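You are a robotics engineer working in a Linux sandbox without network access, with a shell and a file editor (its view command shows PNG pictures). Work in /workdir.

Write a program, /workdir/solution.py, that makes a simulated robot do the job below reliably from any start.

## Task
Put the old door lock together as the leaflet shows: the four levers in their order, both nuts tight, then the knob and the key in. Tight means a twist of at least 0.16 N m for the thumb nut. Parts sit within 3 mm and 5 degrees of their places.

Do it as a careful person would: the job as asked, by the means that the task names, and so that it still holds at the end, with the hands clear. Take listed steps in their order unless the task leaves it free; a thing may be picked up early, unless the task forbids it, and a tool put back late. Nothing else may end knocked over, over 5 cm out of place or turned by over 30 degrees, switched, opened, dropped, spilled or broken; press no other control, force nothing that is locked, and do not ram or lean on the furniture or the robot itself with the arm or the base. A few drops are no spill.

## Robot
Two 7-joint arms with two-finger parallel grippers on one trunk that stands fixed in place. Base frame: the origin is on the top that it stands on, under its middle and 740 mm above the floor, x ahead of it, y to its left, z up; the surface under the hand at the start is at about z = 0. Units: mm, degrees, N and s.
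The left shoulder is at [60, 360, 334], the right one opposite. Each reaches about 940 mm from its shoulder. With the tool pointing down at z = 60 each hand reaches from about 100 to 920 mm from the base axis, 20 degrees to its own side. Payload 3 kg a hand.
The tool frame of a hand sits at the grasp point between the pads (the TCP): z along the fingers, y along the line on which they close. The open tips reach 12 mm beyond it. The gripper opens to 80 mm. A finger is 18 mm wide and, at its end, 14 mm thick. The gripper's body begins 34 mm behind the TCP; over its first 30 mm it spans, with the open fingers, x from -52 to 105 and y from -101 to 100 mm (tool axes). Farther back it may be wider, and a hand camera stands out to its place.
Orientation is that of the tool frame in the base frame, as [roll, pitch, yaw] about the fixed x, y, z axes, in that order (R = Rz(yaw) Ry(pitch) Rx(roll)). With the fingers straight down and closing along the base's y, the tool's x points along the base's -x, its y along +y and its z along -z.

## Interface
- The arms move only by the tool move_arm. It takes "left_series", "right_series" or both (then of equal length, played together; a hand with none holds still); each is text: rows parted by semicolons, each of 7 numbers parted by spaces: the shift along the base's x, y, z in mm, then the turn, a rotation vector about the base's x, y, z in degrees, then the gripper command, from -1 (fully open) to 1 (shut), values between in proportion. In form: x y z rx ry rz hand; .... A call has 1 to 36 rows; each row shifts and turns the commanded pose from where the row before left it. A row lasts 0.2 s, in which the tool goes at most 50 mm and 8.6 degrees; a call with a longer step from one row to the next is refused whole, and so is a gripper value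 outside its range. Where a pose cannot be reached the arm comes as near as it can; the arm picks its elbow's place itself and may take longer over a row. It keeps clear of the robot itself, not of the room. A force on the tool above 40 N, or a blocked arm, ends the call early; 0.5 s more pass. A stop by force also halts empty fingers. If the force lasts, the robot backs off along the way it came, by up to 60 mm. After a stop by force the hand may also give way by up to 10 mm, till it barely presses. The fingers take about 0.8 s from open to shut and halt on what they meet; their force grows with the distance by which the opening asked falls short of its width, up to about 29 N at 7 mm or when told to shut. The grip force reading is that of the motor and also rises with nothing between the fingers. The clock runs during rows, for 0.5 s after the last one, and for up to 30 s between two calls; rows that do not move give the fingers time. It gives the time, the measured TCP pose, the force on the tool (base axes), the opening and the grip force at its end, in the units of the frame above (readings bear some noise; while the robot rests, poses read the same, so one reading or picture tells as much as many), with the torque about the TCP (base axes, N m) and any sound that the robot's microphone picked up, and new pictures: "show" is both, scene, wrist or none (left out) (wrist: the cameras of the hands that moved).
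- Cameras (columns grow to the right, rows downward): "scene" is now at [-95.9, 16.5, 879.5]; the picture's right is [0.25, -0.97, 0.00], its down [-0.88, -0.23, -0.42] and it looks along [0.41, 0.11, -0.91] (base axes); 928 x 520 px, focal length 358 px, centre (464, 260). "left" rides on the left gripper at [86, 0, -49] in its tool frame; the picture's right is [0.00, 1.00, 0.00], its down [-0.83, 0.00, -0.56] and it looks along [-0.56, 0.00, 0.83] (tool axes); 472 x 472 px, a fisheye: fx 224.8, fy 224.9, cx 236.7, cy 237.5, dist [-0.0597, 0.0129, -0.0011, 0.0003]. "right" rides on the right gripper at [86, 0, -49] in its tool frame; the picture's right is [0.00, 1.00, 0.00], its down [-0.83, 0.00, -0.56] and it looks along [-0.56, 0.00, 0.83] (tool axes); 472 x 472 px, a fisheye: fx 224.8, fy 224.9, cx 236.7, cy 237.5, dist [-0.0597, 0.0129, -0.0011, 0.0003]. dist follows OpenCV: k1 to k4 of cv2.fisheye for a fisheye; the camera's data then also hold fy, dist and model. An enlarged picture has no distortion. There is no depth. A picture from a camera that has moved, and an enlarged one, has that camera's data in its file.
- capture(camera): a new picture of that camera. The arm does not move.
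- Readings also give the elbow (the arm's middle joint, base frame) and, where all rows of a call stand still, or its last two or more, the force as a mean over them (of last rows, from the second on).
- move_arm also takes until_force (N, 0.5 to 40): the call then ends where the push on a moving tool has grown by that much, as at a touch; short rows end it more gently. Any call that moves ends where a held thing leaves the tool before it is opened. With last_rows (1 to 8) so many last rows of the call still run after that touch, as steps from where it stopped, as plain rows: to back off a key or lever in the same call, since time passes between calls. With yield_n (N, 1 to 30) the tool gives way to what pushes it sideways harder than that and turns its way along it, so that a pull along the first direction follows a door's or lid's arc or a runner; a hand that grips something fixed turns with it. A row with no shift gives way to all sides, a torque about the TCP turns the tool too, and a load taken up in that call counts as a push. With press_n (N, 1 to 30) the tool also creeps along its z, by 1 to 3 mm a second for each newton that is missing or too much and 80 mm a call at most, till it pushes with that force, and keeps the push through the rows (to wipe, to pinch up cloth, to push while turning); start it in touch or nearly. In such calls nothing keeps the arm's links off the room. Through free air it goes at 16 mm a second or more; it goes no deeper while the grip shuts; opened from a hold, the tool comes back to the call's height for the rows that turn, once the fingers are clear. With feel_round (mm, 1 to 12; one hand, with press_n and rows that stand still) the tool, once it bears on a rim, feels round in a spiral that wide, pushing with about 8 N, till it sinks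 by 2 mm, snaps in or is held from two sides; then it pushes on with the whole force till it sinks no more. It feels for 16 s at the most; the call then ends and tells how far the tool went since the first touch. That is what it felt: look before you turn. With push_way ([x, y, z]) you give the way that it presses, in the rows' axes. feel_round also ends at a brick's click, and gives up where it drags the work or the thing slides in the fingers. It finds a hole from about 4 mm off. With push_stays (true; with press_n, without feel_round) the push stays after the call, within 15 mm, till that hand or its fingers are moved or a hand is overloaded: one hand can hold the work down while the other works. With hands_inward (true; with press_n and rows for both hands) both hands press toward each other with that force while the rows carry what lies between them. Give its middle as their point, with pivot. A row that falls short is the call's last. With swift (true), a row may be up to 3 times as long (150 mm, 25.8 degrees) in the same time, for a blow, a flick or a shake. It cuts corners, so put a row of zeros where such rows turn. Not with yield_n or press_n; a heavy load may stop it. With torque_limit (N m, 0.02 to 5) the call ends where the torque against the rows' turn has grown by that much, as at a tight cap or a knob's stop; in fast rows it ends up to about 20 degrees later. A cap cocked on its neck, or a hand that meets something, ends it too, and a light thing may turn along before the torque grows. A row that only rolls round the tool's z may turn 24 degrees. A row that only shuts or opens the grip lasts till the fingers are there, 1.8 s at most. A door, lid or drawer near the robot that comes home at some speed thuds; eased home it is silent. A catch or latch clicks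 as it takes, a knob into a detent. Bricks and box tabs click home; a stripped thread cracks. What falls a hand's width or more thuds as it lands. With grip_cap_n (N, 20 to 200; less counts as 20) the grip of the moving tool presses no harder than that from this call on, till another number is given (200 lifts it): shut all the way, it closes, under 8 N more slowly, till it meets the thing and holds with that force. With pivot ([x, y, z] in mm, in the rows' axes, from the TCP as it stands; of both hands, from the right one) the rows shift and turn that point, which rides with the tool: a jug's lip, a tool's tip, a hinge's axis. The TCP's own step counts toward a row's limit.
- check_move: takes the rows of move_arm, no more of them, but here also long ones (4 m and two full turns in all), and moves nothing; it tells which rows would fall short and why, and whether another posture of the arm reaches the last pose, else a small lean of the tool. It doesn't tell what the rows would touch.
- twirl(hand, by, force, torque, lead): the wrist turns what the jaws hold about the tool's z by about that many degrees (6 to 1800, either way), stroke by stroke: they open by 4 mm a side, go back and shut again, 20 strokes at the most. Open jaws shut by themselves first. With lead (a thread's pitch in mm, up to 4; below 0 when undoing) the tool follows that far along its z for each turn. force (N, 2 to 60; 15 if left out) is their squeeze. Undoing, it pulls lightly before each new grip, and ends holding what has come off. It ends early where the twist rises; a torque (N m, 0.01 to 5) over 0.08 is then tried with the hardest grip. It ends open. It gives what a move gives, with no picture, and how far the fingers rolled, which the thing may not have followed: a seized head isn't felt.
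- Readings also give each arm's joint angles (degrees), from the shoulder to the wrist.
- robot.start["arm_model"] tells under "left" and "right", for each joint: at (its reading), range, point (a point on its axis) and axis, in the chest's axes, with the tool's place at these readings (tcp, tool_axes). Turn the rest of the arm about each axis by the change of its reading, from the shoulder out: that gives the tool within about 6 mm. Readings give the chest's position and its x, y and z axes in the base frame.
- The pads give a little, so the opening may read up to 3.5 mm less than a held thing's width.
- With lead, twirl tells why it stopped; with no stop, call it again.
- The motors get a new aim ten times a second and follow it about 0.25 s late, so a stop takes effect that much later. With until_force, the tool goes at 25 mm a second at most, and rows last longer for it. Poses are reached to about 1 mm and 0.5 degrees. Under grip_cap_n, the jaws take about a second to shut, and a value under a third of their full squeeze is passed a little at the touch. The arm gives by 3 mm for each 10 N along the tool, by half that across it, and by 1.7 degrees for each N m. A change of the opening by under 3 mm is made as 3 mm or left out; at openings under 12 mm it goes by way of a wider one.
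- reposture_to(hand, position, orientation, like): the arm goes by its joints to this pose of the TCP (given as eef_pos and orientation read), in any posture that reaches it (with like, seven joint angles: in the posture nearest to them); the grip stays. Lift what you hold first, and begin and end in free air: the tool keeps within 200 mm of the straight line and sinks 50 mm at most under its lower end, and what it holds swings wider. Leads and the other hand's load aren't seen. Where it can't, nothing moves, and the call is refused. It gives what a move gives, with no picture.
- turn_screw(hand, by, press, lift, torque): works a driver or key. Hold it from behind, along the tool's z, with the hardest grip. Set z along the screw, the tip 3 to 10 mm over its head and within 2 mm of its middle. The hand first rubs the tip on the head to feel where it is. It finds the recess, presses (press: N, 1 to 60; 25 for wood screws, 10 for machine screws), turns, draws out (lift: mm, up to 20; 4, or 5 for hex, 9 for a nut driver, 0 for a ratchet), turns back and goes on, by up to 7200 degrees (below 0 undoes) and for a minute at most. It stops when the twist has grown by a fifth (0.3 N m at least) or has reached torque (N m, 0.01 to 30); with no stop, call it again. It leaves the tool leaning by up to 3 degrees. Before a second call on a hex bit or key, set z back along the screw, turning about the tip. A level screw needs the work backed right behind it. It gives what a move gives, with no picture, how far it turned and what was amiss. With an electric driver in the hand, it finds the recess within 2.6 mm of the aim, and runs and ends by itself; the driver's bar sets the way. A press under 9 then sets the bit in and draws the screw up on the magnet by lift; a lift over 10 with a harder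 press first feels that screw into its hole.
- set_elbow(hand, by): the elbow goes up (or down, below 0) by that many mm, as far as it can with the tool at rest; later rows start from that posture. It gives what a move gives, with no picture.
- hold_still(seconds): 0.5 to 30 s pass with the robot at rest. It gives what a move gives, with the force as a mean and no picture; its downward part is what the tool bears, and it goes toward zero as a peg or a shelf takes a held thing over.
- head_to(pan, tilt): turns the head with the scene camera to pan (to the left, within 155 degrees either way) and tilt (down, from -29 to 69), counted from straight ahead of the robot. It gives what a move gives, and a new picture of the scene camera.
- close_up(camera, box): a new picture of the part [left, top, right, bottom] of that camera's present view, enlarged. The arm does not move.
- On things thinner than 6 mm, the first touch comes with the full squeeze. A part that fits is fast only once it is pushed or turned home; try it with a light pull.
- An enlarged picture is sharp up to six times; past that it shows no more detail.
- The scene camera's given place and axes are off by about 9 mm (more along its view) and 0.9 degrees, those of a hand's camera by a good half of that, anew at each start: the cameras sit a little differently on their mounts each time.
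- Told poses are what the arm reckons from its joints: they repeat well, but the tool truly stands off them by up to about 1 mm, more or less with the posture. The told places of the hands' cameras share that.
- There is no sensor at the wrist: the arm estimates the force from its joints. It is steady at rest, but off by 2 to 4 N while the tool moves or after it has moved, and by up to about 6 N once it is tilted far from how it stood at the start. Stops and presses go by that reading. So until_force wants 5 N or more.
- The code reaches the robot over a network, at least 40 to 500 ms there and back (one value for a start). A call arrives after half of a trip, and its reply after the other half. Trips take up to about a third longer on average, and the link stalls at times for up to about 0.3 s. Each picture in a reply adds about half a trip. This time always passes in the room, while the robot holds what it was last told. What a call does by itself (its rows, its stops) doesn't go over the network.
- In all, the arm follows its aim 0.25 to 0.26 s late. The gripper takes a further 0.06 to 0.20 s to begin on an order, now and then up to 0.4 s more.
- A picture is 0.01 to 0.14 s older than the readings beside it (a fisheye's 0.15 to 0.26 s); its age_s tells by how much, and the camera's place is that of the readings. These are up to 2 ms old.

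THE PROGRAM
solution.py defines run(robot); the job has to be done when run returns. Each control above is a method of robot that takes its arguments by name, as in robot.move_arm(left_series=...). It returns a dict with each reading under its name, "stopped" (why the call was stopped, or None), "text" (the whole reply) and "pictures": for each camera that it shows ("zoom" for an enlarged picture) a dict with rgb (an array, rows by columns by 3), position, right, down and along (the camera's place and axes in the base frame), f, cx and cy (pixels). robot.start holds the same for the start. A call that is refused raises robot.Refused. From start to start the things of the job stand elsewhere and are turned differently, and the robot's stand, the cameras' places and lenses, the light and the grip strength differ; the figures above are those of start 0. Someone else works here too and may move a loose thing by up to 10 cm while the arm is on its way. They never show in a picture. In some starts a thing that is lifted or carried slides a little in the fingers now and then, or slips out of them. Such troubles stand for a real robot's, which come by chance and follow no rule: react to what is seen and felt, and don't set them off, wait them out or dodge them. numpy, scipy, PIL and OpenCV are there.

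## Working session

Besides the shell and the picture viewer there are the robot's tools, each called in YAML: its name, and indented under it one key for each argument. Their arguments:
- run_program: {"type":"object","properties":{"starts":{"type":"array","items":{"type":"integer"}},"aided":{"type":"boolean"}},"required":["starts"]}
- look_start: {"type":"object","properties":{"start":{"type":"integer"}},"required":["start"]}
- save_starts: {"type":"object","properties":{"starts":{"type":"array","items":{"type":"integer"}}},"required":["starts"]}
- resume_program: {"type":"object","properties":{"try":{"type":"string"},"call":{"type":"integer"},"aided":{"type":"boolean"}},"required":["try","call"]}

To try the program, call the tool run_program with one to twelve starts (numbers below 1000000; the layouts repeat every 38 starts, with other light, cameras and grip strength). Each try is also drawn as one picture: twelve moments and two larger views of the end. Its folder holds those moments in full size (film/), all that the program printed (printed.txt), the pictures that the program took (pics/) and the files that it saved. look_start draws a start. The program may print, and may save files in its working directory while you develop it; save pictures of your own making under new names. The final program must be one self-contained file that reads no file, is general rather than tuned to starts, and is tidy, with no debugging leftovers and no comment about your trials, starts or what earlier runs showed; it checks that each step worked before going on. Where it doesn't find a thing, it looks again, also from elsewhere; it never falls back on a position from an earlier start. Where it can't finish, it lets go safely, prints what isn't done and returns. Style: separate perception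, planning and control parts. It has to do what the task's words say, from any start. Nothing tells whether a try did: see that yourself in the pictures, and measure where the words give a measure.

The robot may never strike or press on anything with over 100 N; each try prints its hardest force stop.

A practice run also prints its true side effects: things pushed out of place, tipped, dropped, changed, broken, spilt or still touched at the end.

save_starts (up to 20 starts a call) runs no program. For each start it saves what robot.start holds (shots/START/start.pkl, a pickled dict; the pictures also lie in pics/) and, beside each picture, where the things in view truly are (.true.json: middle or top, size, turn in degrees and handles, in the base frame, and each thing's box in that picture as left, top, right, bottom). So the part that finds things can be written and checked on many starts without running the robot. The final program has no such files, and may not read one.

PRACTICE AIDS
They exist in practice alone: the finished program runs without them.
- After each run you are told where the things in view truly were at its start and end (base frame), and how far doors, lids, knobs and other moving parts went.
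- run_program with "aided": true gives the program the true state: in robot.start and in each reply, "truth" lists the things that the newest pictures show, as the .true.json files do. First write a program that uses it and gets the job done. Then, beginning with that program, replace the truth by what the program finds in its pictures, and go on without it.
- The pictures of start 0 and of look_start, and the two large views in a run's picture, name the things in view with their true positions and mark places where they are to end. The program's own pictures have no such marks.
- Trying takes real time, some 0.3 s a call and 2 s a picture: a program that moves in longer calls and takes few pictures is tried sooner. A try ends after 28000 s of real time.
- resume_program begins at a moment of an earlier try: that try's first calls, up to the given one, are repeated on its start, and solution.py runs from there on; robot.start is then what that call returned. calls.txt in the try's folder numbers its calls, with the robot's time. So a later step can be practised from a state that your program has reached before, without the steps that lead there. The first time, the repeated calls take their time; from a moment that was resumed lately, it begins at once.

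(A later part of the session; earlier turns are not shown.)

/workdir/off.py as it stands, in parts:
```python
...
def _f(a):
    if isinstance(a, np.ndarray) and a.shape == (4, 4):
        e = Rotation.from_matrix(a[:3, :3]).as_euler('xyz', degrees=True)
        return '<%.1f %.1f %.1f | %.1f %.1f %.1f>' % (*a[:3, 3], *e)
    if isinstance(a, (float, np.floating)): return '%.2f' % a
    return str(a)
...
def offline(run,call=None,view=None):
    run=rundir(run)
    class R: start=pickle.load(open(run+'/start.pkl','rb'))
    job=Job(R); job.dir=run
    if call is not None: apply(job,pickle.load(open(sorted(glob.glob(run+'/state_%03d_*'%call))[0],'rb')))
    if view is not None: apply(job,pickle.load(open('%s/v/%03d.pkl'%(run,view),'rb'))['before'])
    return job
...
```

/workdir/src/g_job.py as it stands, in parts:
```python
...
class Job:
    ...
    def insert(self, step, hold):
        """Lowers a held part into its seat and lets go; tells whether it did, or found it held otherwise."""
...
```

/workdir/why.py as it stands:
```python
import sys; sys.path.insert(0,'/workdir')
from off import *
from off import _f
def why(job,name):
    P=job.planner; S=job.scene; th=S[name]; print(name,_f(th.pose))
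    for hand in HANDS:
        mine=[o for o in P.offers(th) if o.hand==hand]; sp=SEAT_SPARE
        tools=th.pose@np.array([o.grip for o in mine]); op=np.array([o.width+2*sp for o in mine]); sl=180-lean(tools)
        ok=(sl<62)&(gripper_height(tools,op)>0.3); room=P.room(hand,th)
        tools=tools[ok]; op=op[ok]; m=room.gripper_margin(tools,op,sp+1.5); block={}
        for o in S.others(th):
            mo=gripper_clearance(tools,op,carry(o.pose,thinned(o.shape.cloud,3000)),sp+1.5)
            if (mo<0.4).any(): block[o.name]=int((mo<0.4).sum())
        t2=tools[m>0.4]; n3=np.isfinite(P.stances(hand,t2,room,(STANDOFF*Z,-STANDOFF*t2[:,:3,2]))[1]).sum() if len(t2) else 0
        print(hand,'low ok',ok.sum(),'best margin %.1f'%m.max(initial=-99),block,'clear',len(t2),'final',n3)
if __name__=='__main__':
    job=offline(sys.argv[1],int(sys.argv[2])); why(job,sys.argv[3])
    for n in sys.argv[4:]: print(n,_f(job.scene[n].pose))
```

```bash
cd /workdir; sed -n 1,330p src/g_job.py
```

```text
class Lookout:
    """Brings the hands and their cameras about and keeps the scene up to date."""
    STATIONS = ((300, 570, 450), (320, 170, 450)), ((480, 650, 430), (470, 370, 480), (180, 90, 420))

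    def __init__(self, body, scene, planner):
        self.body, self.scene, self.planner = body, scene, planner

    def travel(self, hand, tool, posture):
        """Brings a hand to a pose in free air, in about that posture."""
        if other_hand(hand) not in self.body.loads:
            self.park(other_hand(hand))
        with self.planner.attempt(hand, tool):
            (posture,), (reached,) = self.body.arms[hand].solve(tool[None], posture)
            if not reached:
                raise NoWay(f'the {hand} arm does not reach there')
            self._follow_route(hand, tool, posture)

    def park(self, hand):
        """Brings a hand out of the way, if it can get there."""
        tool, posture = self.planner.parks[hand]
        if norm(self.body.tool(hand)[:3, 3] - tool[:3, 3]) > 10:
            with contextlib.suppress(NoWay):
                self._follow_route(hand, tool, posture)

    def _follow_route(self, hand, tool, posture):
        for stop in self.planner.route(hand, posture)[:-1]:
            self.body.swing(hand, self.body.arms[hand].chain(stop)[0][0], stop)
        self.body.swing(hand, tool, posture)

    def survey(self, stations):
        """Views of the table from stations (x, how far aside, z), with each hand on its own side."""
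        views = []
        for hand, station in itertools.product(HANDS, stations):
            self.travel(hand, *self.planner.station(hand, *station))
            x, y = station[0], self.body.tool(hand)[1, 3]
            views.append(self.body.look(hand, raised(rectangle(x - 380, x + 400, y - 500, y + 500), 0), 0))
            for x0, y0 in itertools.product((x - 350, x + 10), (y - 400, y - 20)):
                views.append(self.body.look(hand, raised(rectangle(x0, x0 + 400, y0, y0 + 420), 0), 0))
        return views

    def views_of(self, point, reach, distance, slants, earlier=(), **options):
        """Views of all within reach of a point, each from another side."""
        views = []
        for slant in slants:
            for far in (distance, distance, distance + 70, distance + 140):
                with contextlib.suppress(NoWay):
                    hand, tool, posture = self.planner.viewpoint(point, far, [*earlier, *views], slant, **options)
                    self.travel(hand, tool, posture)
                    views.append(self.body.look(hand, point, reach))
                    break
        return views

    def view_of_pads(self, hand):
        self.body.set_opening(hand, 0)
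        view = self.body.look(hand, carry(self.body.tool(hand), SHUT_PADS.corners), 12)
        self.body.set_opening(hand, FULL_OPENING)
        return view

    def explore(self):
        """Finds the table, the leaflet and the case, corrects the cameras, and looks for all the rest."""
        scene, views = self.scene, []
        for hand in HANDS:
            self.body.rise(hand, max(420 - self.body.tool(hand)[2, 3], 0))
        for stations in self.STATIONS:
            if scene['leaflet'].pose is None or scene['case'].pose is None:
                views += self.survey(stations)
                scene.table = table_extent(views, [scene['robot']])
                log('table', scene.table)  #dev
                if self.discover(scene['leaflet'], views, scene.table):
                    scene.end_table_behind_leaflet()
                    self.discover(scene['case'], views, scene.table)
        if scene['case'].pose is None:
            raise Trouble('the leaflet or the lock case is not found')
        scene.calibrate([view for hand in HANDS for view in self.views_of(
            scene['case'].middle, 105, 250, (10, 35, 35, 35, 25), hands=[hand], turned=True)],
            [self.view_of_pads(hand) for hand in HANDS])
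        mark('calibrated')  #dev
        for thing in [scene['leaflet']] + scene.missing():
            self.discover(thing, views, scene.table)
        mark('explored')  #dev

    def discover(self, thing, views, area, any_way_up=False):
        """Searches the views for a thing and looks closely at the likely places; tells whether it is found."""
        tried = []
        for found in self.scene.candidates(thing, views, area, any_way_up):
            for score, pose in sorted(found, key=lambda item: -item[0])[:3]:
                middle = carry(pose, thing.shape.middle)
                log('candidate', thing.name, score, pose)  #dev
                if score > LIKELY and all(norm(middle - place) > 25 for place in tried):
                    tried.append(middle)
                    self.scene.put(thing, pose)
                    if not thing.kind.loose or self.inspect(thing):
                        return True
        thing.pose = None
        return False

    def inspect(self, thing):
        """Looks closely at a thing from two sides; tells whether it is there."""
        reach = thing.shape.radius + 18
        views = self.views_of(thing.middle, reach, max(220, 2 * reach), (20, 30))
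        thing.inspected = bool(views) and self.scene.refine(thing, views) > SEEN
        return thing.inspected

    def locate(self, thing):
        """Makes sure where a thing is: near its last place, or anywhere; tells whether it is found."""
        if thing.pose is not None:
            if thing.inspected or (thing.corners[:, 2].min() < 45 and self.inspect(thing)):
                return True
            place, thing.pose = thing.middle * [1, 1, 0], None
            if self.discover(thing, self.views_of(place, 170, 330, (10, 25)), area_round(place, 190), True):
                return True
        return any(self.discover(thing, self.survey(stations), self.scene.table) for stations in self.STATIONS)

    def reconsider(self, thing):
        """Looks over the whole table again for a thing away from the lock, which may have been mistaken."""
        believed = thing.pose
        if believed is not None and norm(thing.middle - self.scene['case'].middle) > 100:
            thing.pose = None
            if not self.discover(thing, self.survey(self.STATIONS[0]), self.scene.table):
                thing.pose = believed

    def confirm(self, hand, thing):
        """Checks from where a hand is that a thing has not moved by much, and notes just where it is."""
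        view = self.body.look(hand, thing.corners, 10)
        if other_hand(hand) in self.body.loads:
            return self.confirm_offered(view, other_hand(hand))
        height, tilt = (0.02, 0.02) if thing.kind.rested(thing.pose) is not thing.pose else (0.5, 1.0)
        pose = self.scene.track(thing, [view], shift(*thing.middle), (3, 3, height, tilt, tilt, 4),
                                ((4, 4, 0, 0, 0, 5), 0.8))
        thing.inspected = pose is not None and np.max(norm(carry(pose, thing.shape.corners) - thing.corners)) < 6
        if thing.inspected:
            thing.pose = pose
        return thing.inspected

    def confirm_offered(self, view, giver):
        """Notes where a thing is that one hand holds out, as the other one sees it; tells whether it shows."""
        thing = self.body.loads[giver][0]
        own = self.body.look(giver, thing.corners, 8)
        own.blinds, view.blinds = (own.blinds + view.blinds,) * 2
        self.regard(giver, [own, view])
        pose = self.scene.track(thing, [view], shift(*thing.middle), (1.5, 1.5, 1.5, 1.5, 1.5, 1.5),
                                ((2, 2, 2, 0, 0, 0), 0.6), ((5, 5, 5, 4, 4, 4), 1.4))
        if pose is not None:
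            thing.pose = pose
            self.body.bear(giver, thing)
        return pose is not None

    def regard(self, hand, views=()):
        """Measures how a held thing sits in the fingers. Views of the key on edge do not tell that."""
        thing = self.body.loads[hand][0]
        eyes = [view.eye for view in views] or [(self.body.tool(hand) @ self.body.cameras[hand].mount)[:3, 3]]
        if thing is self.scene['key'] and np.abs(unit(eyes - thing.middle) @ thing.pose[:3, 1]).max() < 0.25:
            return
        views = views or [self.body.look(hand, thing.corners, 8)]
        pose = self.scene.track(thing, views, self.body.tool(hand), (2, 0.5, 2, 1, 6, 2), ((2, 0, 2, 0, 5, 3), 0.6),
                                ((8, 0, 8, 0, 20, 10), 1.6), ((16, 0, 16, 0, 70, 0), 4.0))
        thing.pose = self.scene.right_way_round(thing, thing.pose if pose is None else pose, views)
        self.body.bear(hand, thing)

    def side_views(self, hand):
        """The other hand's view of a key or knob that is held over the lock, whose lower end the holding
        hand sees badly. It is placed so that it shows the lock where the holding hand sees it."""
        thing, tool = self.body.loads[hand][0], self.body.tool(hand)
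        views = self.views_of(carry(thing.pose, 5 * Z), 75, 260, [55], hands=[other_hand(hand)],
                              along=thing.pose[:3, 1] if thing is self.scene['key'] else None)
        for view in views:
            view.blinds.append((gripper_shape(round(self.body.opening(hand))), tool))
            view.tool = inverse(self.scene.lock_offset([view])) @ view.tool
        return views

    def sight_lock(self, views):
        """Measures where the lock is as a hand sees it in the posture that it has now; tells whether it shows."""
        offset = self.scene.lock_offset(views)
        self.scene.put(self.scene['case'], offset @ self.scene['case'].pose)
        return not np.array_equal(offset, np.eye(4))

    def sight_lock_past(self, hold):
        """The same from beside the lock, for a hand whose load would hide it from above."""
        for tool in self.planner.lookouts_past(hold):
            self.travel(hold.hand, tool, hold.posture)
            if self.sight_lock([self.body.look(hold.hand, self.scene['case'].corners, 6)]):
                break

    def cover_is_propped(self):
        """Whether the follower has come out of the cover's hole, so that it holds the cover up."""
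        views = self.views_of(carry(self.scene['cover'].pose, [*KNOB_WAY, 0]), 70, 220, [0])
        return bool(views) and self.sight_lock(views) and self.scene.follower_is_askew(views)

    def place_is_free(self, hand, thing, pose):
        """Whether bare wood shows where a held thing is to be laid."""
        spots = carry(pose, thinned(thing.shape.cloud, 60))[:, None] * [1, 1, 0] + lattice((-15, 15), (-15, 15), [0])
        spots = spots.reshape(-1, 3)
        view = self.body.look(hand, spots, 10)
        spots = spots[view.shows(spots, [thing])]
        odd = spots[view.look_up(view.colours['wood'], view.project(spots)[0]) < 0.2]
        log('place', len(odd), len(spots))  #dev
        if len(odd) > 0.08 * len(spots):
            self.scene.cluttered = np.concatenate([self.scene.cluttered, odd])
        return len(odd) <= 0.08 * len(spots)


class Handler:
    """Takes things, hands them over, lays them down and lets go of them."""

    def __init__(self, lookout):
        self.lookout, self.body, self.scene, self.planner = lookout, lookout.body, lookout.scene, lookout.planner

    def take(self, thing, hold, spare):
        """Grips a thing by a hold, having looked at it twice on the way in."""
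        hand, opening = hold.hand, np.clip(hold.width + 2 * spare, 12, FULL_OPENING)
        self.lookout.travel(hand, thing.pose @ hold.grip @ shift(z=-STANDOFF), hold.posture)
        self.body.set_opening(hand, opening)
        for gap in (22, 0):
            with self.planner.attempt(hand, self.body.tool(hand)):
                if not self.lookout.confirm(hand, thing):
                    raise Trouble(f'the {thing.name} is no longer where it was')
            goal = thing.pose @ hold.grip @ shift(z=-gap)
            if not gap:
                self.body.settle(hand, goal @ shift(z=-20), np.zeros(3), 0.5)
            touched = self.body.feel_to(hand, goal, 4.5 if gap else 2.5)
            log('approach', gap, touched, step_between(goal, self.body.tool(hand)))  #dev
            with self.planner.attempt(hand, goal):
                if norm(self.body.tool(hand)[:3, 3] - goal[:3, 3]) > 2.5:
                    raise Trouble(f'the fingers do not get to the {thing.name}')
        if not touched and is_shallow(thing, hold):
            self.body.feel_to(hand, shift(z=-2.5) @ goal, 0.8, 5)
            log('deeper', step_between(goal, self.body.tool(hand)))  #dev
        self.body.set_opening(hand, 0)
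        thing.inspected = False
        log('gap', self.body.opening(hand), hold.width)  #dev
        with self.planner.attempt(hand, goal):
            if not max(hold.width - 4.5, 0.8) < self.body.opening(hand) < hold.width + 2:
                self.body.set_opening(hand, opening)
                raise Trouble(f'the fingers did not close on the {thing.name} as they should')
        for neighbour in self.scene.neighbours(thing, 4):
            neighbour.inspected = False
        thing.pose = self.body.tool(hand) @ inverse(hold.grip)
        self.body.bear(hand, thing)

    def centre(self, hold, spare):
        """Narrows the fingers round a hold without gripping, which nudges what is between them to their middle."""
        hand, tool = hold.hand, hold.pose @ hold.grip
        self.lookout.travel(hand, tool @ shift(z=-STANDOFF), hold.posture)
        self.body.set_opening(hand, hold.width + 2 * spare)
        if not self.body.feel_to(hand, tool):
            self.body.settle(hand, tool, np.zeros(3), 0.6)
            self.body.set_opening(hand, hold.width + 2.6)
            self.body.set_opening(hand, hold.width + 2 * spare)
        self.body.glide(hand, tool @ shift(z=-STANDOFF), 15)

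    def lift(self, hand):
        thing = self.body.loads[hand][0]
        self.draw_back(hand, np.clip(self.scene.ceiling - thing.corners[:, 2].min(), 30, STANDOFF))
        self.lookout.regard(hand)

    def draw_back(self, hand, height):
        self.body.glide(hand, shift(*self.planner.way_up(hand, height)) @ self.body.tool(hand), 15)

    def hold(self, hand):
        """The hold that a hand has now."""
        return Hold(hand, self.body.loads[hand][1], self.body.opening(hand) + 1, 0.0)

    def release(self, hand, spare):
        thing = self.body.loads.pop(hand)[0]
        self.body.set_opening(hand, np.clip(self.body.opening(hand) + 1 + 2 * spare, 12, FULL_OPENING))
        return thing

    def hand_over(self, give, take):
        thing = self.body.loads[give.hand][0]
        self.lookout.travel(give.hand, give.pose @ give.grip, give.posture)
        self.lookout.regard(give.hand)
        self.take(thing, take, TABLE_SPARE)
        self.release(give.hand, 2 * TABLE_SPARE)
        self.body.glide(give.hand, self.body.tool(give.hand) @ shift(z=-STANDOFF), 15)
        self.lookout.park(give.hand)
        self.lookout.regard(take.hand)

    def lay_down(self, hold):
        """Lays a held thing on the table; tells whether it did, or found the place taken or the thing held otherwise."""
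        hand, thing = hold.hand, self.body.loads[hold.hand][0]
        self.lookout.travel(hand, shift(z=STANDOFF) @ hold.pose @ hold.grip, hold.posture)
        if not self.lookout.place_is_free(hand, thing, hold.pose):
            return False
        self.lookout.regard(hand)
        goal = shift(z=3) @ hold.pose @ self.body.loads[hand][1]
        if turn_between(goal, self.body.tool(hand)) > self.body.SMALL_TURN - 3:
            return False
        self.body.feel_to(hand, shift(z=max(-bulk_height(goal), 0)) @ goal)
        self.set_down(hand, np.clip(bulk_height(self.body.tool(hand)) + 1, 1, 11))
        return True

    def set_down(self, hand, depth):
        """Lowers a held thing till it touches something, lets go and draws back."""
        touched = self.body.feel_to(hand, shift(z=-depth) @ self.body.tool(hand), 1.5, 5)
        log('set down', touched, self.body.loads[hand][0].pose)  #dev
        self.release(hand, TABLE_SPARE).inspected = False
        self.body.rise(hand, STANDOFF)

    def recover(self):
        """Frees the hands after something went wrong: what they hold is laid down, and they draw back."""
        for hand in HANDS:
            with contextlib.suppress(Trouble):
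                if hand not in self.body.loads and self.body.commands[hand] == 1:
                    self.body.set_opening(hand, max(self.body.gaps.get(hand, 0) + 4, 12))
                if self.body.tool(hand)[2, 3] < 110:
                    self.draw_back(hand, min(120 - self.body.tool(hand)[2, 3], STANDOFF))
                elif len(self.body.loads) == 1 and hand not in self.body.loads:
                    self.body.glide(hand, self.body.tool(hand) @ shift(z=-30))
        for _, hand in itertools.product(range(3), HANDS):
            if hand in self.body.loads:
                with contextlib.suppress(Trouble):
                    self.lay_down(self.planner.plan(self.body.loads[hand][0], [self.hold(hand)], least=-2).hold)

    def retire(self):
        """Leaves the hands empty and clear; what cannot be laid down is let go as low as there is room."""
        self.recover()
        for hand in list(self.body.loads):
            with contextlib.suppress(Trouble):
                self.set_down(hand, self.planner.room_below(hand) + 8)
        for hand in HANDS * 2:
            self.lookout.park(hand)


# ---------------------------------------------------------------------------------------------
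# The job
# ---------------------------------------------------------------------------------------------

# A step of the leaflet. seat: the part's pose on its base; entry: how high over the seat it first meets the lock;
# drop: how high over the seat it is let go; home: under which height it can no longer rest on anything else;
# focus: its points that have to meet the lock, the main one first.
```

```bash
cd /workdir; sed -n 330,660p src/g_job.py
```

```text
# focus: its points that have to meet the lock, the main one first.
Step = namedtuple('Step', 'name base seat entry drop home focus')

STEPS = (
    Step('dead bolt', 'case', shift(-38, PIVOT[1], FLOOR), 18, 0, 4, [(38, 0, 0), (-40, 0, 0)]),
    *(Step(f'{material} lever', 'case', shift(-19, PIVOT[1], FLOOR + BOLT_PLATE + k * LEVER_PLATE),
           14.4 - k * LEVER_PLATE, max(5.8 - k * LEVER_PLATE, 3), max(9 - k * LEVER_PLATE, 4.8),
           [(19, 0, 0), (-20, 0, 0)])
      for k, (material, *_) in enumerate(LEVERS)),
    Step('follower', 'case', shift(*KNOB_WAY, FLOOR), 3.4, 0, 1.7, [(0, 0, 0), (0, 15, 10), (0, -15, 10)]),
    Step('latch', 'case', shift(-16.1, LATCH_WAY, FLOOR), 18, 0, 3, [(-20, 0, 0), (-60, 0, 0), (60, 0, 0)]),
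    Step('cover', 'case', shift(z=RIM), STUD_TOP - RIM, 0, 1.6, [(0, 0, 0), *raised(np.array(STUDS), 0)]),
    *(Step(f'{which} nut', 'case', shift(*stud, COVER_TOP), STUD_TOP - COVER_TOP, 4.3, 7.3, [(0, 0, 0), (0, 0, 15)])
      for which, stud in zip(('first', 'second'), STUDS)),
    Step('knob', 'follower', shift(z=5.5), 14.8, 0, 7, [(0, 0, 0), (0, 0, 20)]),
    Step('key', 'cover', shift(*KEY_WAY, FLOOR - RIM), 21, 1.8, 3.6, [(0, 0, 0), (-12, 0, 19), (0, 0, 66)]),
)


class Job:
    def __init__(self, robot):
        self.body = Body(robot)
        self.scene = Scene([arm.shoulder for arm in self.body.arms.values()])
        self.planner = Planner(self.body, self.scene)
        self.lookout = Lookout(self.body, self.scene, self.planner)
        self.handler = Handler(self.lookout)
        self.to_do = list(STEPS)
        watch(self)  #dev

    def run(self):
        try:
            self.lookout.explore()
            reopenings = 2
            while self.to_do:
                mark(self.to_do[0].name)  #dev
                if self.to_do[0].name.endswith(('nut', 'knob')) and reopenings and self.lookout.cover_is_propped():
                    reopenings -= 1
                    self.reopen()
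                if self.to_do[0].name == 'cover':
                    self.review(('black lever', 'follower'))
                self.do(self.to_do[0])
                self.to_do.pop(0)
        except Exception as trouble:
            log('STOPPED', trouble, '' if isinstance(trouble, Trouble) else __import__('traceback').format_exc())  #dev
            print(f'Stopped, because {trouble}. Not done: {", ".join(step.name for step in self.to_do)}.')
        self.handler.retire()

    def do(self, step):
        self.persist(self.advance, step)
        self.scene.lock.append(self.scene[step.name])

    def reopen(self):
        """Takes off the cover and what came after it."""
        while self.to_do[0].name != 'cover':
            self.to_do.insert(0, STEPS[-len(self.to_do) - 1])
            self.scene.lock.remove(self.scene[self.to_do[0].name])
            self.persist(self.take_off, self.to_do[0])

    def persist(self, action, step):
        """Repeats an action for a step till it tells that it is done, also where something goes wrong."""
        thing, reason = self.scene[step.name], 'it could not be gripped as needed'
        for count in range(1, 25):
            try:
                if self.body.loads:
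                    raise Trouble('what a hand holds cannot be laid down')
                if count % 5 == 0:
                    self.lookout.reconsider(thing)
                self.find(thing)
                if action(step):
                    return
            except Lost:
                raise
            except Exception as trouble:
                log('TROUBLE', trouble, '' if isinstance(trouble, Trouble) else __import__('traceback').format_exc())  #dev
                reason, thing.inspected = trouble, False
                self.handler.recover()
        raise Trouble(f'the {thing.name} does not come to its place ({reason})')

    def advance(self, step):
        """Does the next thing that a step needs; tells whether its part then sits in its place."""
        thing = self.scene[step.name]
        if 'nut' in step.name and self.lies_within(step, 7, 8):
            self.screw_down(step, hand := self.grip_in_lock(thing))
            self.body.rise(hand, 45)
        elif self.lies_within(step, 6, 8) and self.check(step):
            return True
        else:
            hand = self.move(thing, step)
        if hand is None:
            return False
        if not self.check(step, hand):
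            return step.name == 'key' and self.straighten(step)
        return step.name != 'latch' or self.slide_home(step)

    def take_off(self, step):
        """Does the next thing that the undoing of a step needs; tells whether its part is off the lock."""
        thing = self.scene[step.name]
        if not self.lies_within(step, 20, 30):
            return True
        if 'nut' in step.name:
            self.unscrew(thing, self.grip_in_lock(thing))
            self.handler.recover()
        else:
            self.move(thing)
        return False

    def review(self, names):
        """Looks again at parts that later ones may have nudged, and puts them right if need be."""
        for step in STEPS:
            if step.name in names and not self.check(step):
                self.scene.lock.remove(self.scene[step.name])
                self.do(step)

    def find(self, thing):
        """Locates a thing; if it does not show, things that lie on others are laid aside first."""
        while not self.lookout.locate(thing):
            on_top = [other for other in self.scene.others(*self.scene.lock)
                      if other.name in ('dead bolt', 'latch', 'cover') and other.corners[:, 2].max() > 26]
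            if not on_top:
                raise Lost(f'the {thing.name} is not found')
            self.find(on_top[0])
            self.move(on_top[0])

    def seats(self, step):
        """The poses in which a part counts as in its place."""
        return self.scene[step.base].pose @ step.seat @ self.scene[step.name].kind.twins

    def seat(self, step):
        """The one of these poses that is turned most nearly as the part is."""
        seats = self.seats(step)
        return seats[turn_between(seats, self.scene[step.name].pose).argmin()]

    def lies_within(self, step, distance, angle):
        """Whether a part is thought to be that near to its seat."""
        thing, seat = self.scene[step.name], self.seat(step)
        miss = step_between(seat @ shift(*thing.shape.middle), thing.pose @ shift(*thing.shape.middle))
        log('sits?', step.name, miss)  #dev
        return norm(miss[:3]) < distance and norm(miss[3:5] if 'nut' in step.name else miss[3:]) < angle

    def move(self, thing, step=None):
        """Takes a thing and brings it to its seat, or else a step nearer to it; with no step it is laid aside.
        Gives the hand, if it let go of the thing at its seat."""
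        seats = shift(z=step.drop) @ self.seats(step) if step else None
        slant = 4 if 'nut' in thing.name else 20 if thing.name == 'knob' else 50
        takes, spare = self.planner.takes(thing)
        in_the_way = self.scene.burdens(thing) or ([] if takes else self.planner.blockers(thing))
        if in_the_way and (step or self.scene.burdens(thing)):
            log('in the way', in_the_way[0].name)  #dev
            self.find(in_the_way[0])
            self.move(in_the_way[0])
            return None
        if not takes:
            raise Trouble(f'there is no way to grip the {thing.name}')
        plan = self.planner.plan(thing, takes, seats, slant)
        hold = plan.hold.before
        log('plan', thing.name, plan.where, hold.hand, hold.grip, hold.cost, plan.hold.cost, hold.posture, plan.hold.posture)  #dev
        self.handler.take(thing, hold, spare)
        self.handler.lift(hand := hold.hand)
        for _ in range(4):
            plan = self.planner.plan(thing, [self.handler.hold(hand)], seats, slant + 3, least=-1)
            log('then', plan.where, plan.hold.grip, plan.hold.pose)  #dev
            if plan.where == 'seat':
                if self.insert(step, plan.hold):
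                    return hand
            elif plan.where == 'hand':
                self.handler.hand_over(plan.hold, plan.then)
                hand = plan.then.hand
            elif self.handler.lay_down(plan.hold):
                return None
        raise Trouble(f'there is no place for the {thing.name}')

    def pictures(self, step, hand):
        """A view of a part and the whole lock, and a close one of where they meet."""
        thing, focus = self.scene[step.name], np.array(step.focus, float)
        meeting = np.concatenate([carry(thing.pose, focus), carry(shift(z=step.entry) @ self.seat(step), focus[:1])])
        return [self.body.look(hand, np.concatenate([thing.corners, self.scene['case'].corners]), 4),
                self.body.look(hand, meeting, 16)]

    def aim(self, step, hand):
        """The tool pose that brings a held part to its seat, by what the hand's camera sees now."""
        views = self.pictures(step, hand)
        if step.name != 'cover':
            self.lookout.sight_lock(views)
        self.lookout.regard(hand, views + (self.lookout.side_views(hand) if step.name in ('knob', 'key') else []))
        thing, grip = self.body.loads[hand]
        seat = self.seat(step)
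        if 'nut' in step.name:
            seat = seat @ yaw(heading(inverse(seat) @ thing.pose))
        return seat @ grip

    def insert(self, step, hold):
        """Lowers a held part into its seat and lets go; tells whether it did, or found it held otherwise."""
        hand, thing, body = hold.hand, self.scene[step.name], self.body
        if step.name == 'cover':
            self.lookout.sight_lock_past(hold)
        self.lookout.travel(hand, shift(z=STANDOFF) @ hold.pose @ hold.grip, hold.posture)
        goal = self.aim(step, hand)
        if turn_between(goal, body.tool(hand)) > body.SMALL_TURN - 3:
            return False
        body.feel_to(hand, shift(z=step.entry + 9) @ goal)
        for _ in range(5):
            goal = self.aim(step, hand)
            point = carry(inverse(body.loads[hand][1]), np.array(step.focus[0], float))
            log('aim', step_between(body.tool(hand), goal), 'grip', body.loads[hand][1])  #dev
            body.settle(hand, shift(z=step.entry + 2.5) @ goal, point, 0.3)
            log('settled', step_between(body.tool(hand), goal))  #dev
            mark('hover ' + step.name)  #dev
            if self.press_home(step, hand, goal):
                break
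            body.rise(hand, goal[2, 3] + step.entry + 9 - body.tool(hand)[2, 3])
        else:
            raise Trouble(f'the {thing.name} does not go in')
        if step.name == 'knob':
            self.turn_square(hand)
        if 'nut' in step.name:
            self.screw_down(step, hand)
        else:
            self.handler.release(hand, SEAT_SPARE)
        thing.pose = self.seat(step)
        body.rise(hand, 45)
        return True

    def press_home(self, step, hand, goal):
        """Feels the held part down to its seat; tells whether it got there."""
        def is_home():
            return self.body.tool(hand)[2, 3] - goal[2, 3] < step.home

        self.body.feel_to(hand, shift(z=step.drop - 0.8) @ goal, 1.5)
        log('press', step_between(goal, self.body.tool(hand)), self.body.state[hand + '_contact_force'])  #dev
        if not is_home():
            self.body.feel_round(hand, 3, 8)
            log('felt', step_between(goal, self.body.tool(hand)), self.body.state[hand + '_contact_force'])  #dev
        return is_home()

    def turn_square(self, hand):
        """Turns the seated knob till the follower, which goes with it, stands square to the case."""
        follower, square = self.scene['follower'], self.scene.square_follower
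        angle, tool = (heading(inverse(square) @ follower.pose) + 90) % 180 - 90, self.body.tool(hand)
        for turn in (angle / 2, angle + np.clip(angle, -SPINDLE_PLAY, SPINDLE_PLAY), angle) if abs(angle) > 1 else ():
            self.body.feel_to(hand, square @ yaw(-turn) @ inverse(square) @ tool)
        follower.pose = square

    def grip_in_lock(self, thing, spare=TABLE_SPARE, slant=10):
        """Grips a part where it sits; gives the hand."""
        holds = self.planner.holds(thing, thing.pose[None], self.planner.offers(thing), spare, slant=slant)[0]
        if not holds:
            raise Trouble(f'there is no way to grip the {thing.name}')
        self.handler.take(thing, holds[0], spare)
        return holds[0].hand

    def slide_home(self, step):
        """Moves the latch, which is free to slide, well to the middle of its place; tells whether it sits."""
        latch = self.scene[step.name]
        for _ in range(2):
            seat = self.seat(step)
            miss = (inverse(seat) @ latch.pose)[0, 3]
            log('latch miss', miss)  #dev
            if abs(miss) < 1.0:
                break
            hand = self.grip_in_lock(latch, SEAT_SPARE, 35)
            self.body.settle(hand, shift(*-miss * seat[:3, 0]) @ self.body.tool(hand), np.zeros(3), 0.3)
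            self.handler.release(hand, SEAT_SPARE)
            self.body.rise(hand, 45)
            if not self.check(step, hand):
                return False
        return True

    def unscrew(self, nut, hand):
        """Turns a nut up its stud; if it comes off, it stays in the hand."""
        height = self.body.tool(hand)[2, 3]
        for _ in range(3):
            self.body.twirl(hand, -1440, 0.6, -THREAD_PITCH)
            if self.body.opening(hand) < nut.kind.sites[0].width + 2:
                self.body.set_opening(hand, 0)
                nut.pose = shift(z=self.body.tool(hand)[2, 3] - height) @ nut.pose
                self.body.bear(hand, nut)
                self.handler.lift(hand)
                break

    def screw_down(self, step, hand):
        """Turns a nut down its stud till it is tight; where the fingers slide on it, a lesser twist has to show."""
        for by, torque in ((720, 0.25),) * 5 + ((90, 0.21), (90, 0.18)):
            if self.body.twirl(hand, by, torque, THREAD_PITCH):
                return
            deep = shift(*carry(self.seat(step), (FINGER_TIP + 4) * Z)) @ yaw(heading(self.body.tool(hand))) @ roll(180)
            self.body.feel_to(hand, deep, 2)
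        raise Trouble(f'the {step.name} does not get tight')

    def straighten(self, step):
        """Stands a key upright that leans in the keyhole, by centring its ring both ways; tells whether it sits."""
        key = self.scene[step.name]
        for _ in range(5):
            key.pose = self.seat(step)
            for across in (Y, X):
                offers = [offer for offer in self.planner.offers(key)
                          if offer.grip[2, 3] > 60 and abs(offer.grip[:3, 1] @ across) > 0.9]
                for hold in self.planner.holds(key, key.pose[None], offers, 11, slant=20)[0][:1]:
                    self.handler.centre(hold, 11)
            if self.check(step):
                return True
        return False

    def is_seated(self, step, hand):
        """Whether a hand's camera shows a part in its place."""
        thing, believed = self.scene[step.name], self.scene[step.name].pose
        views = self.pictures(step, hand)
        if thing is not self.scene['cover']:
            self.lookout.sight_lock(views)
        seat = thing.pose = self.seat(step)
        pose = self.scene.track(thing, views, shift(*seat[:3, 3] + 8 * Z), (1.5, 1.5, 1.5, 3, 3, 3),
                                ((2, 2, 3, 0, 0, 3), 0.8), ((2, 2, 0, 4, 4, 0), 0.8), ((2, 2, 0, 9, 9, 0), 1.5))
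        thing.pose = believed if pose is None else pose
        return pose is not None and self.lies_within(step, 2.4, 4)

    def check(self, step, hand=None):
        """Whether a part sits in its place, seen by the hand that brought it or else from other sides."""
        thing, views = self.scene[step.name], []
        along = self.seat(step)[:3, 1] if step.name == 'key' else None
        if hand and along is None and self.is_seated(step, hand):
            return True
        for slant in (20, 30) if along is None else (50, 40):
            views += self.lookout.views_of(thing.middle, 60, 230, [slant], views, along=along)
            if views and self.is_seated(step, views[-1].camera.hand):
                return True
        thing.inspected = False
        return False


def run(robot):
    Job(robot).run()
```

```bash
cd /workdir; export OPENBLAS_NUM_THREADS=1; ls runs/050_start20 | head -50; cat > /tmp/w.py <<'E'
import sys; sys.path.insert(0,'/workdir')
from why import *
from off import _f
job=offline('050_start20',view=131)
S=job.scene;P=job.planner
print(S.table)
for n,t in S.things.items():
    if t.pose is not None: print(n,_f(t.pose))
why(job,'latch')
E
python3 /tmp/w.py
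```

```text
calls.txt
film
film.png
log.txt
pics
printed.txt
replies.txt
solution.py
start.pkl
state_067_calibrated.pkl
state_135_dead_bolt.pkl
state_135_explored.pkl
state_158_hover_dead_bolt.pkl
state_164_brass_lever.pkl
state_206_hover_brass_lever.pkl
state_211_steel_lever.pkl
state_236_hover_steel_lever.pkl
state_241_copper_lever.pkl
state_260_hover_copper_lever.pkl
state_265_black_lever.pkl
state_284_hover_black_lever.pkl
state_289_follower.pkl
state_311_hover_follower.pkl
state_316_latch.pkl
state_602_end.pkl
v
(np.int64(-50), np.float64(780.0), np.int64(-610), np.int64(710))
robot <0.0 0.0 0.0 | 0.0 0.0 0.0>
leaflet <618.6 -18.6 0.0 | 0.0 0.0 -80.9>
case <349.5 50.0 12.4 | 0.1 -0.1 -90.1>
jig <349.5 50.0 12.4 | 0.1 -0.1 -90.1>
cover <299.9 -176.7 0.0 | 0.0 0.0 -96.8>
knob <118.6 -64.3 0.0 | 0.0 0.0 65.3>
dead bolt <327.3 86.3 17.0 | 0.0 -0.1 -89.6>
latch <678.5 276.0 11.8 | -180.0 0.0 -116.2>
brass lever <327.6 68.9 20.0 | -0.1 0.4 -89.7>
steel lever <327.4 69.2 22.7 | 0.2 0.4 -89.8>
copper lever <327.8 69.0 25.3 | -0.0 0.5 -90.4>
black lever <327.9 69.0 27.8 | 0.1 0.5 -90.3>
board <353.7 379.2 0.0 | 0.0 0.0 -95.2>
follower <350.1 10.5 16.8 | 0.1 0.3 89.5>
first nut <228.6 87.6 0.0 | 0.0 0.0 20.3>
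second nut <327.8 -368.3 0.0 | 0.0 0.0 -1.7>
key block <439.1 -187.6 0.7 | 0.1 0.0 -88.1>
key <441.0 -235.6 5.0 | 0.0 0.0 -88.2>
latch <678.5 276.0 11.8 | -180.0 0.0 -116.2>
left low ok 127 best margin 50.0 {'leaflet': 86} clear 41 final 0
right low ok 127 best margin 50.0 {'leaflet': 86} clear 41 final 0
```

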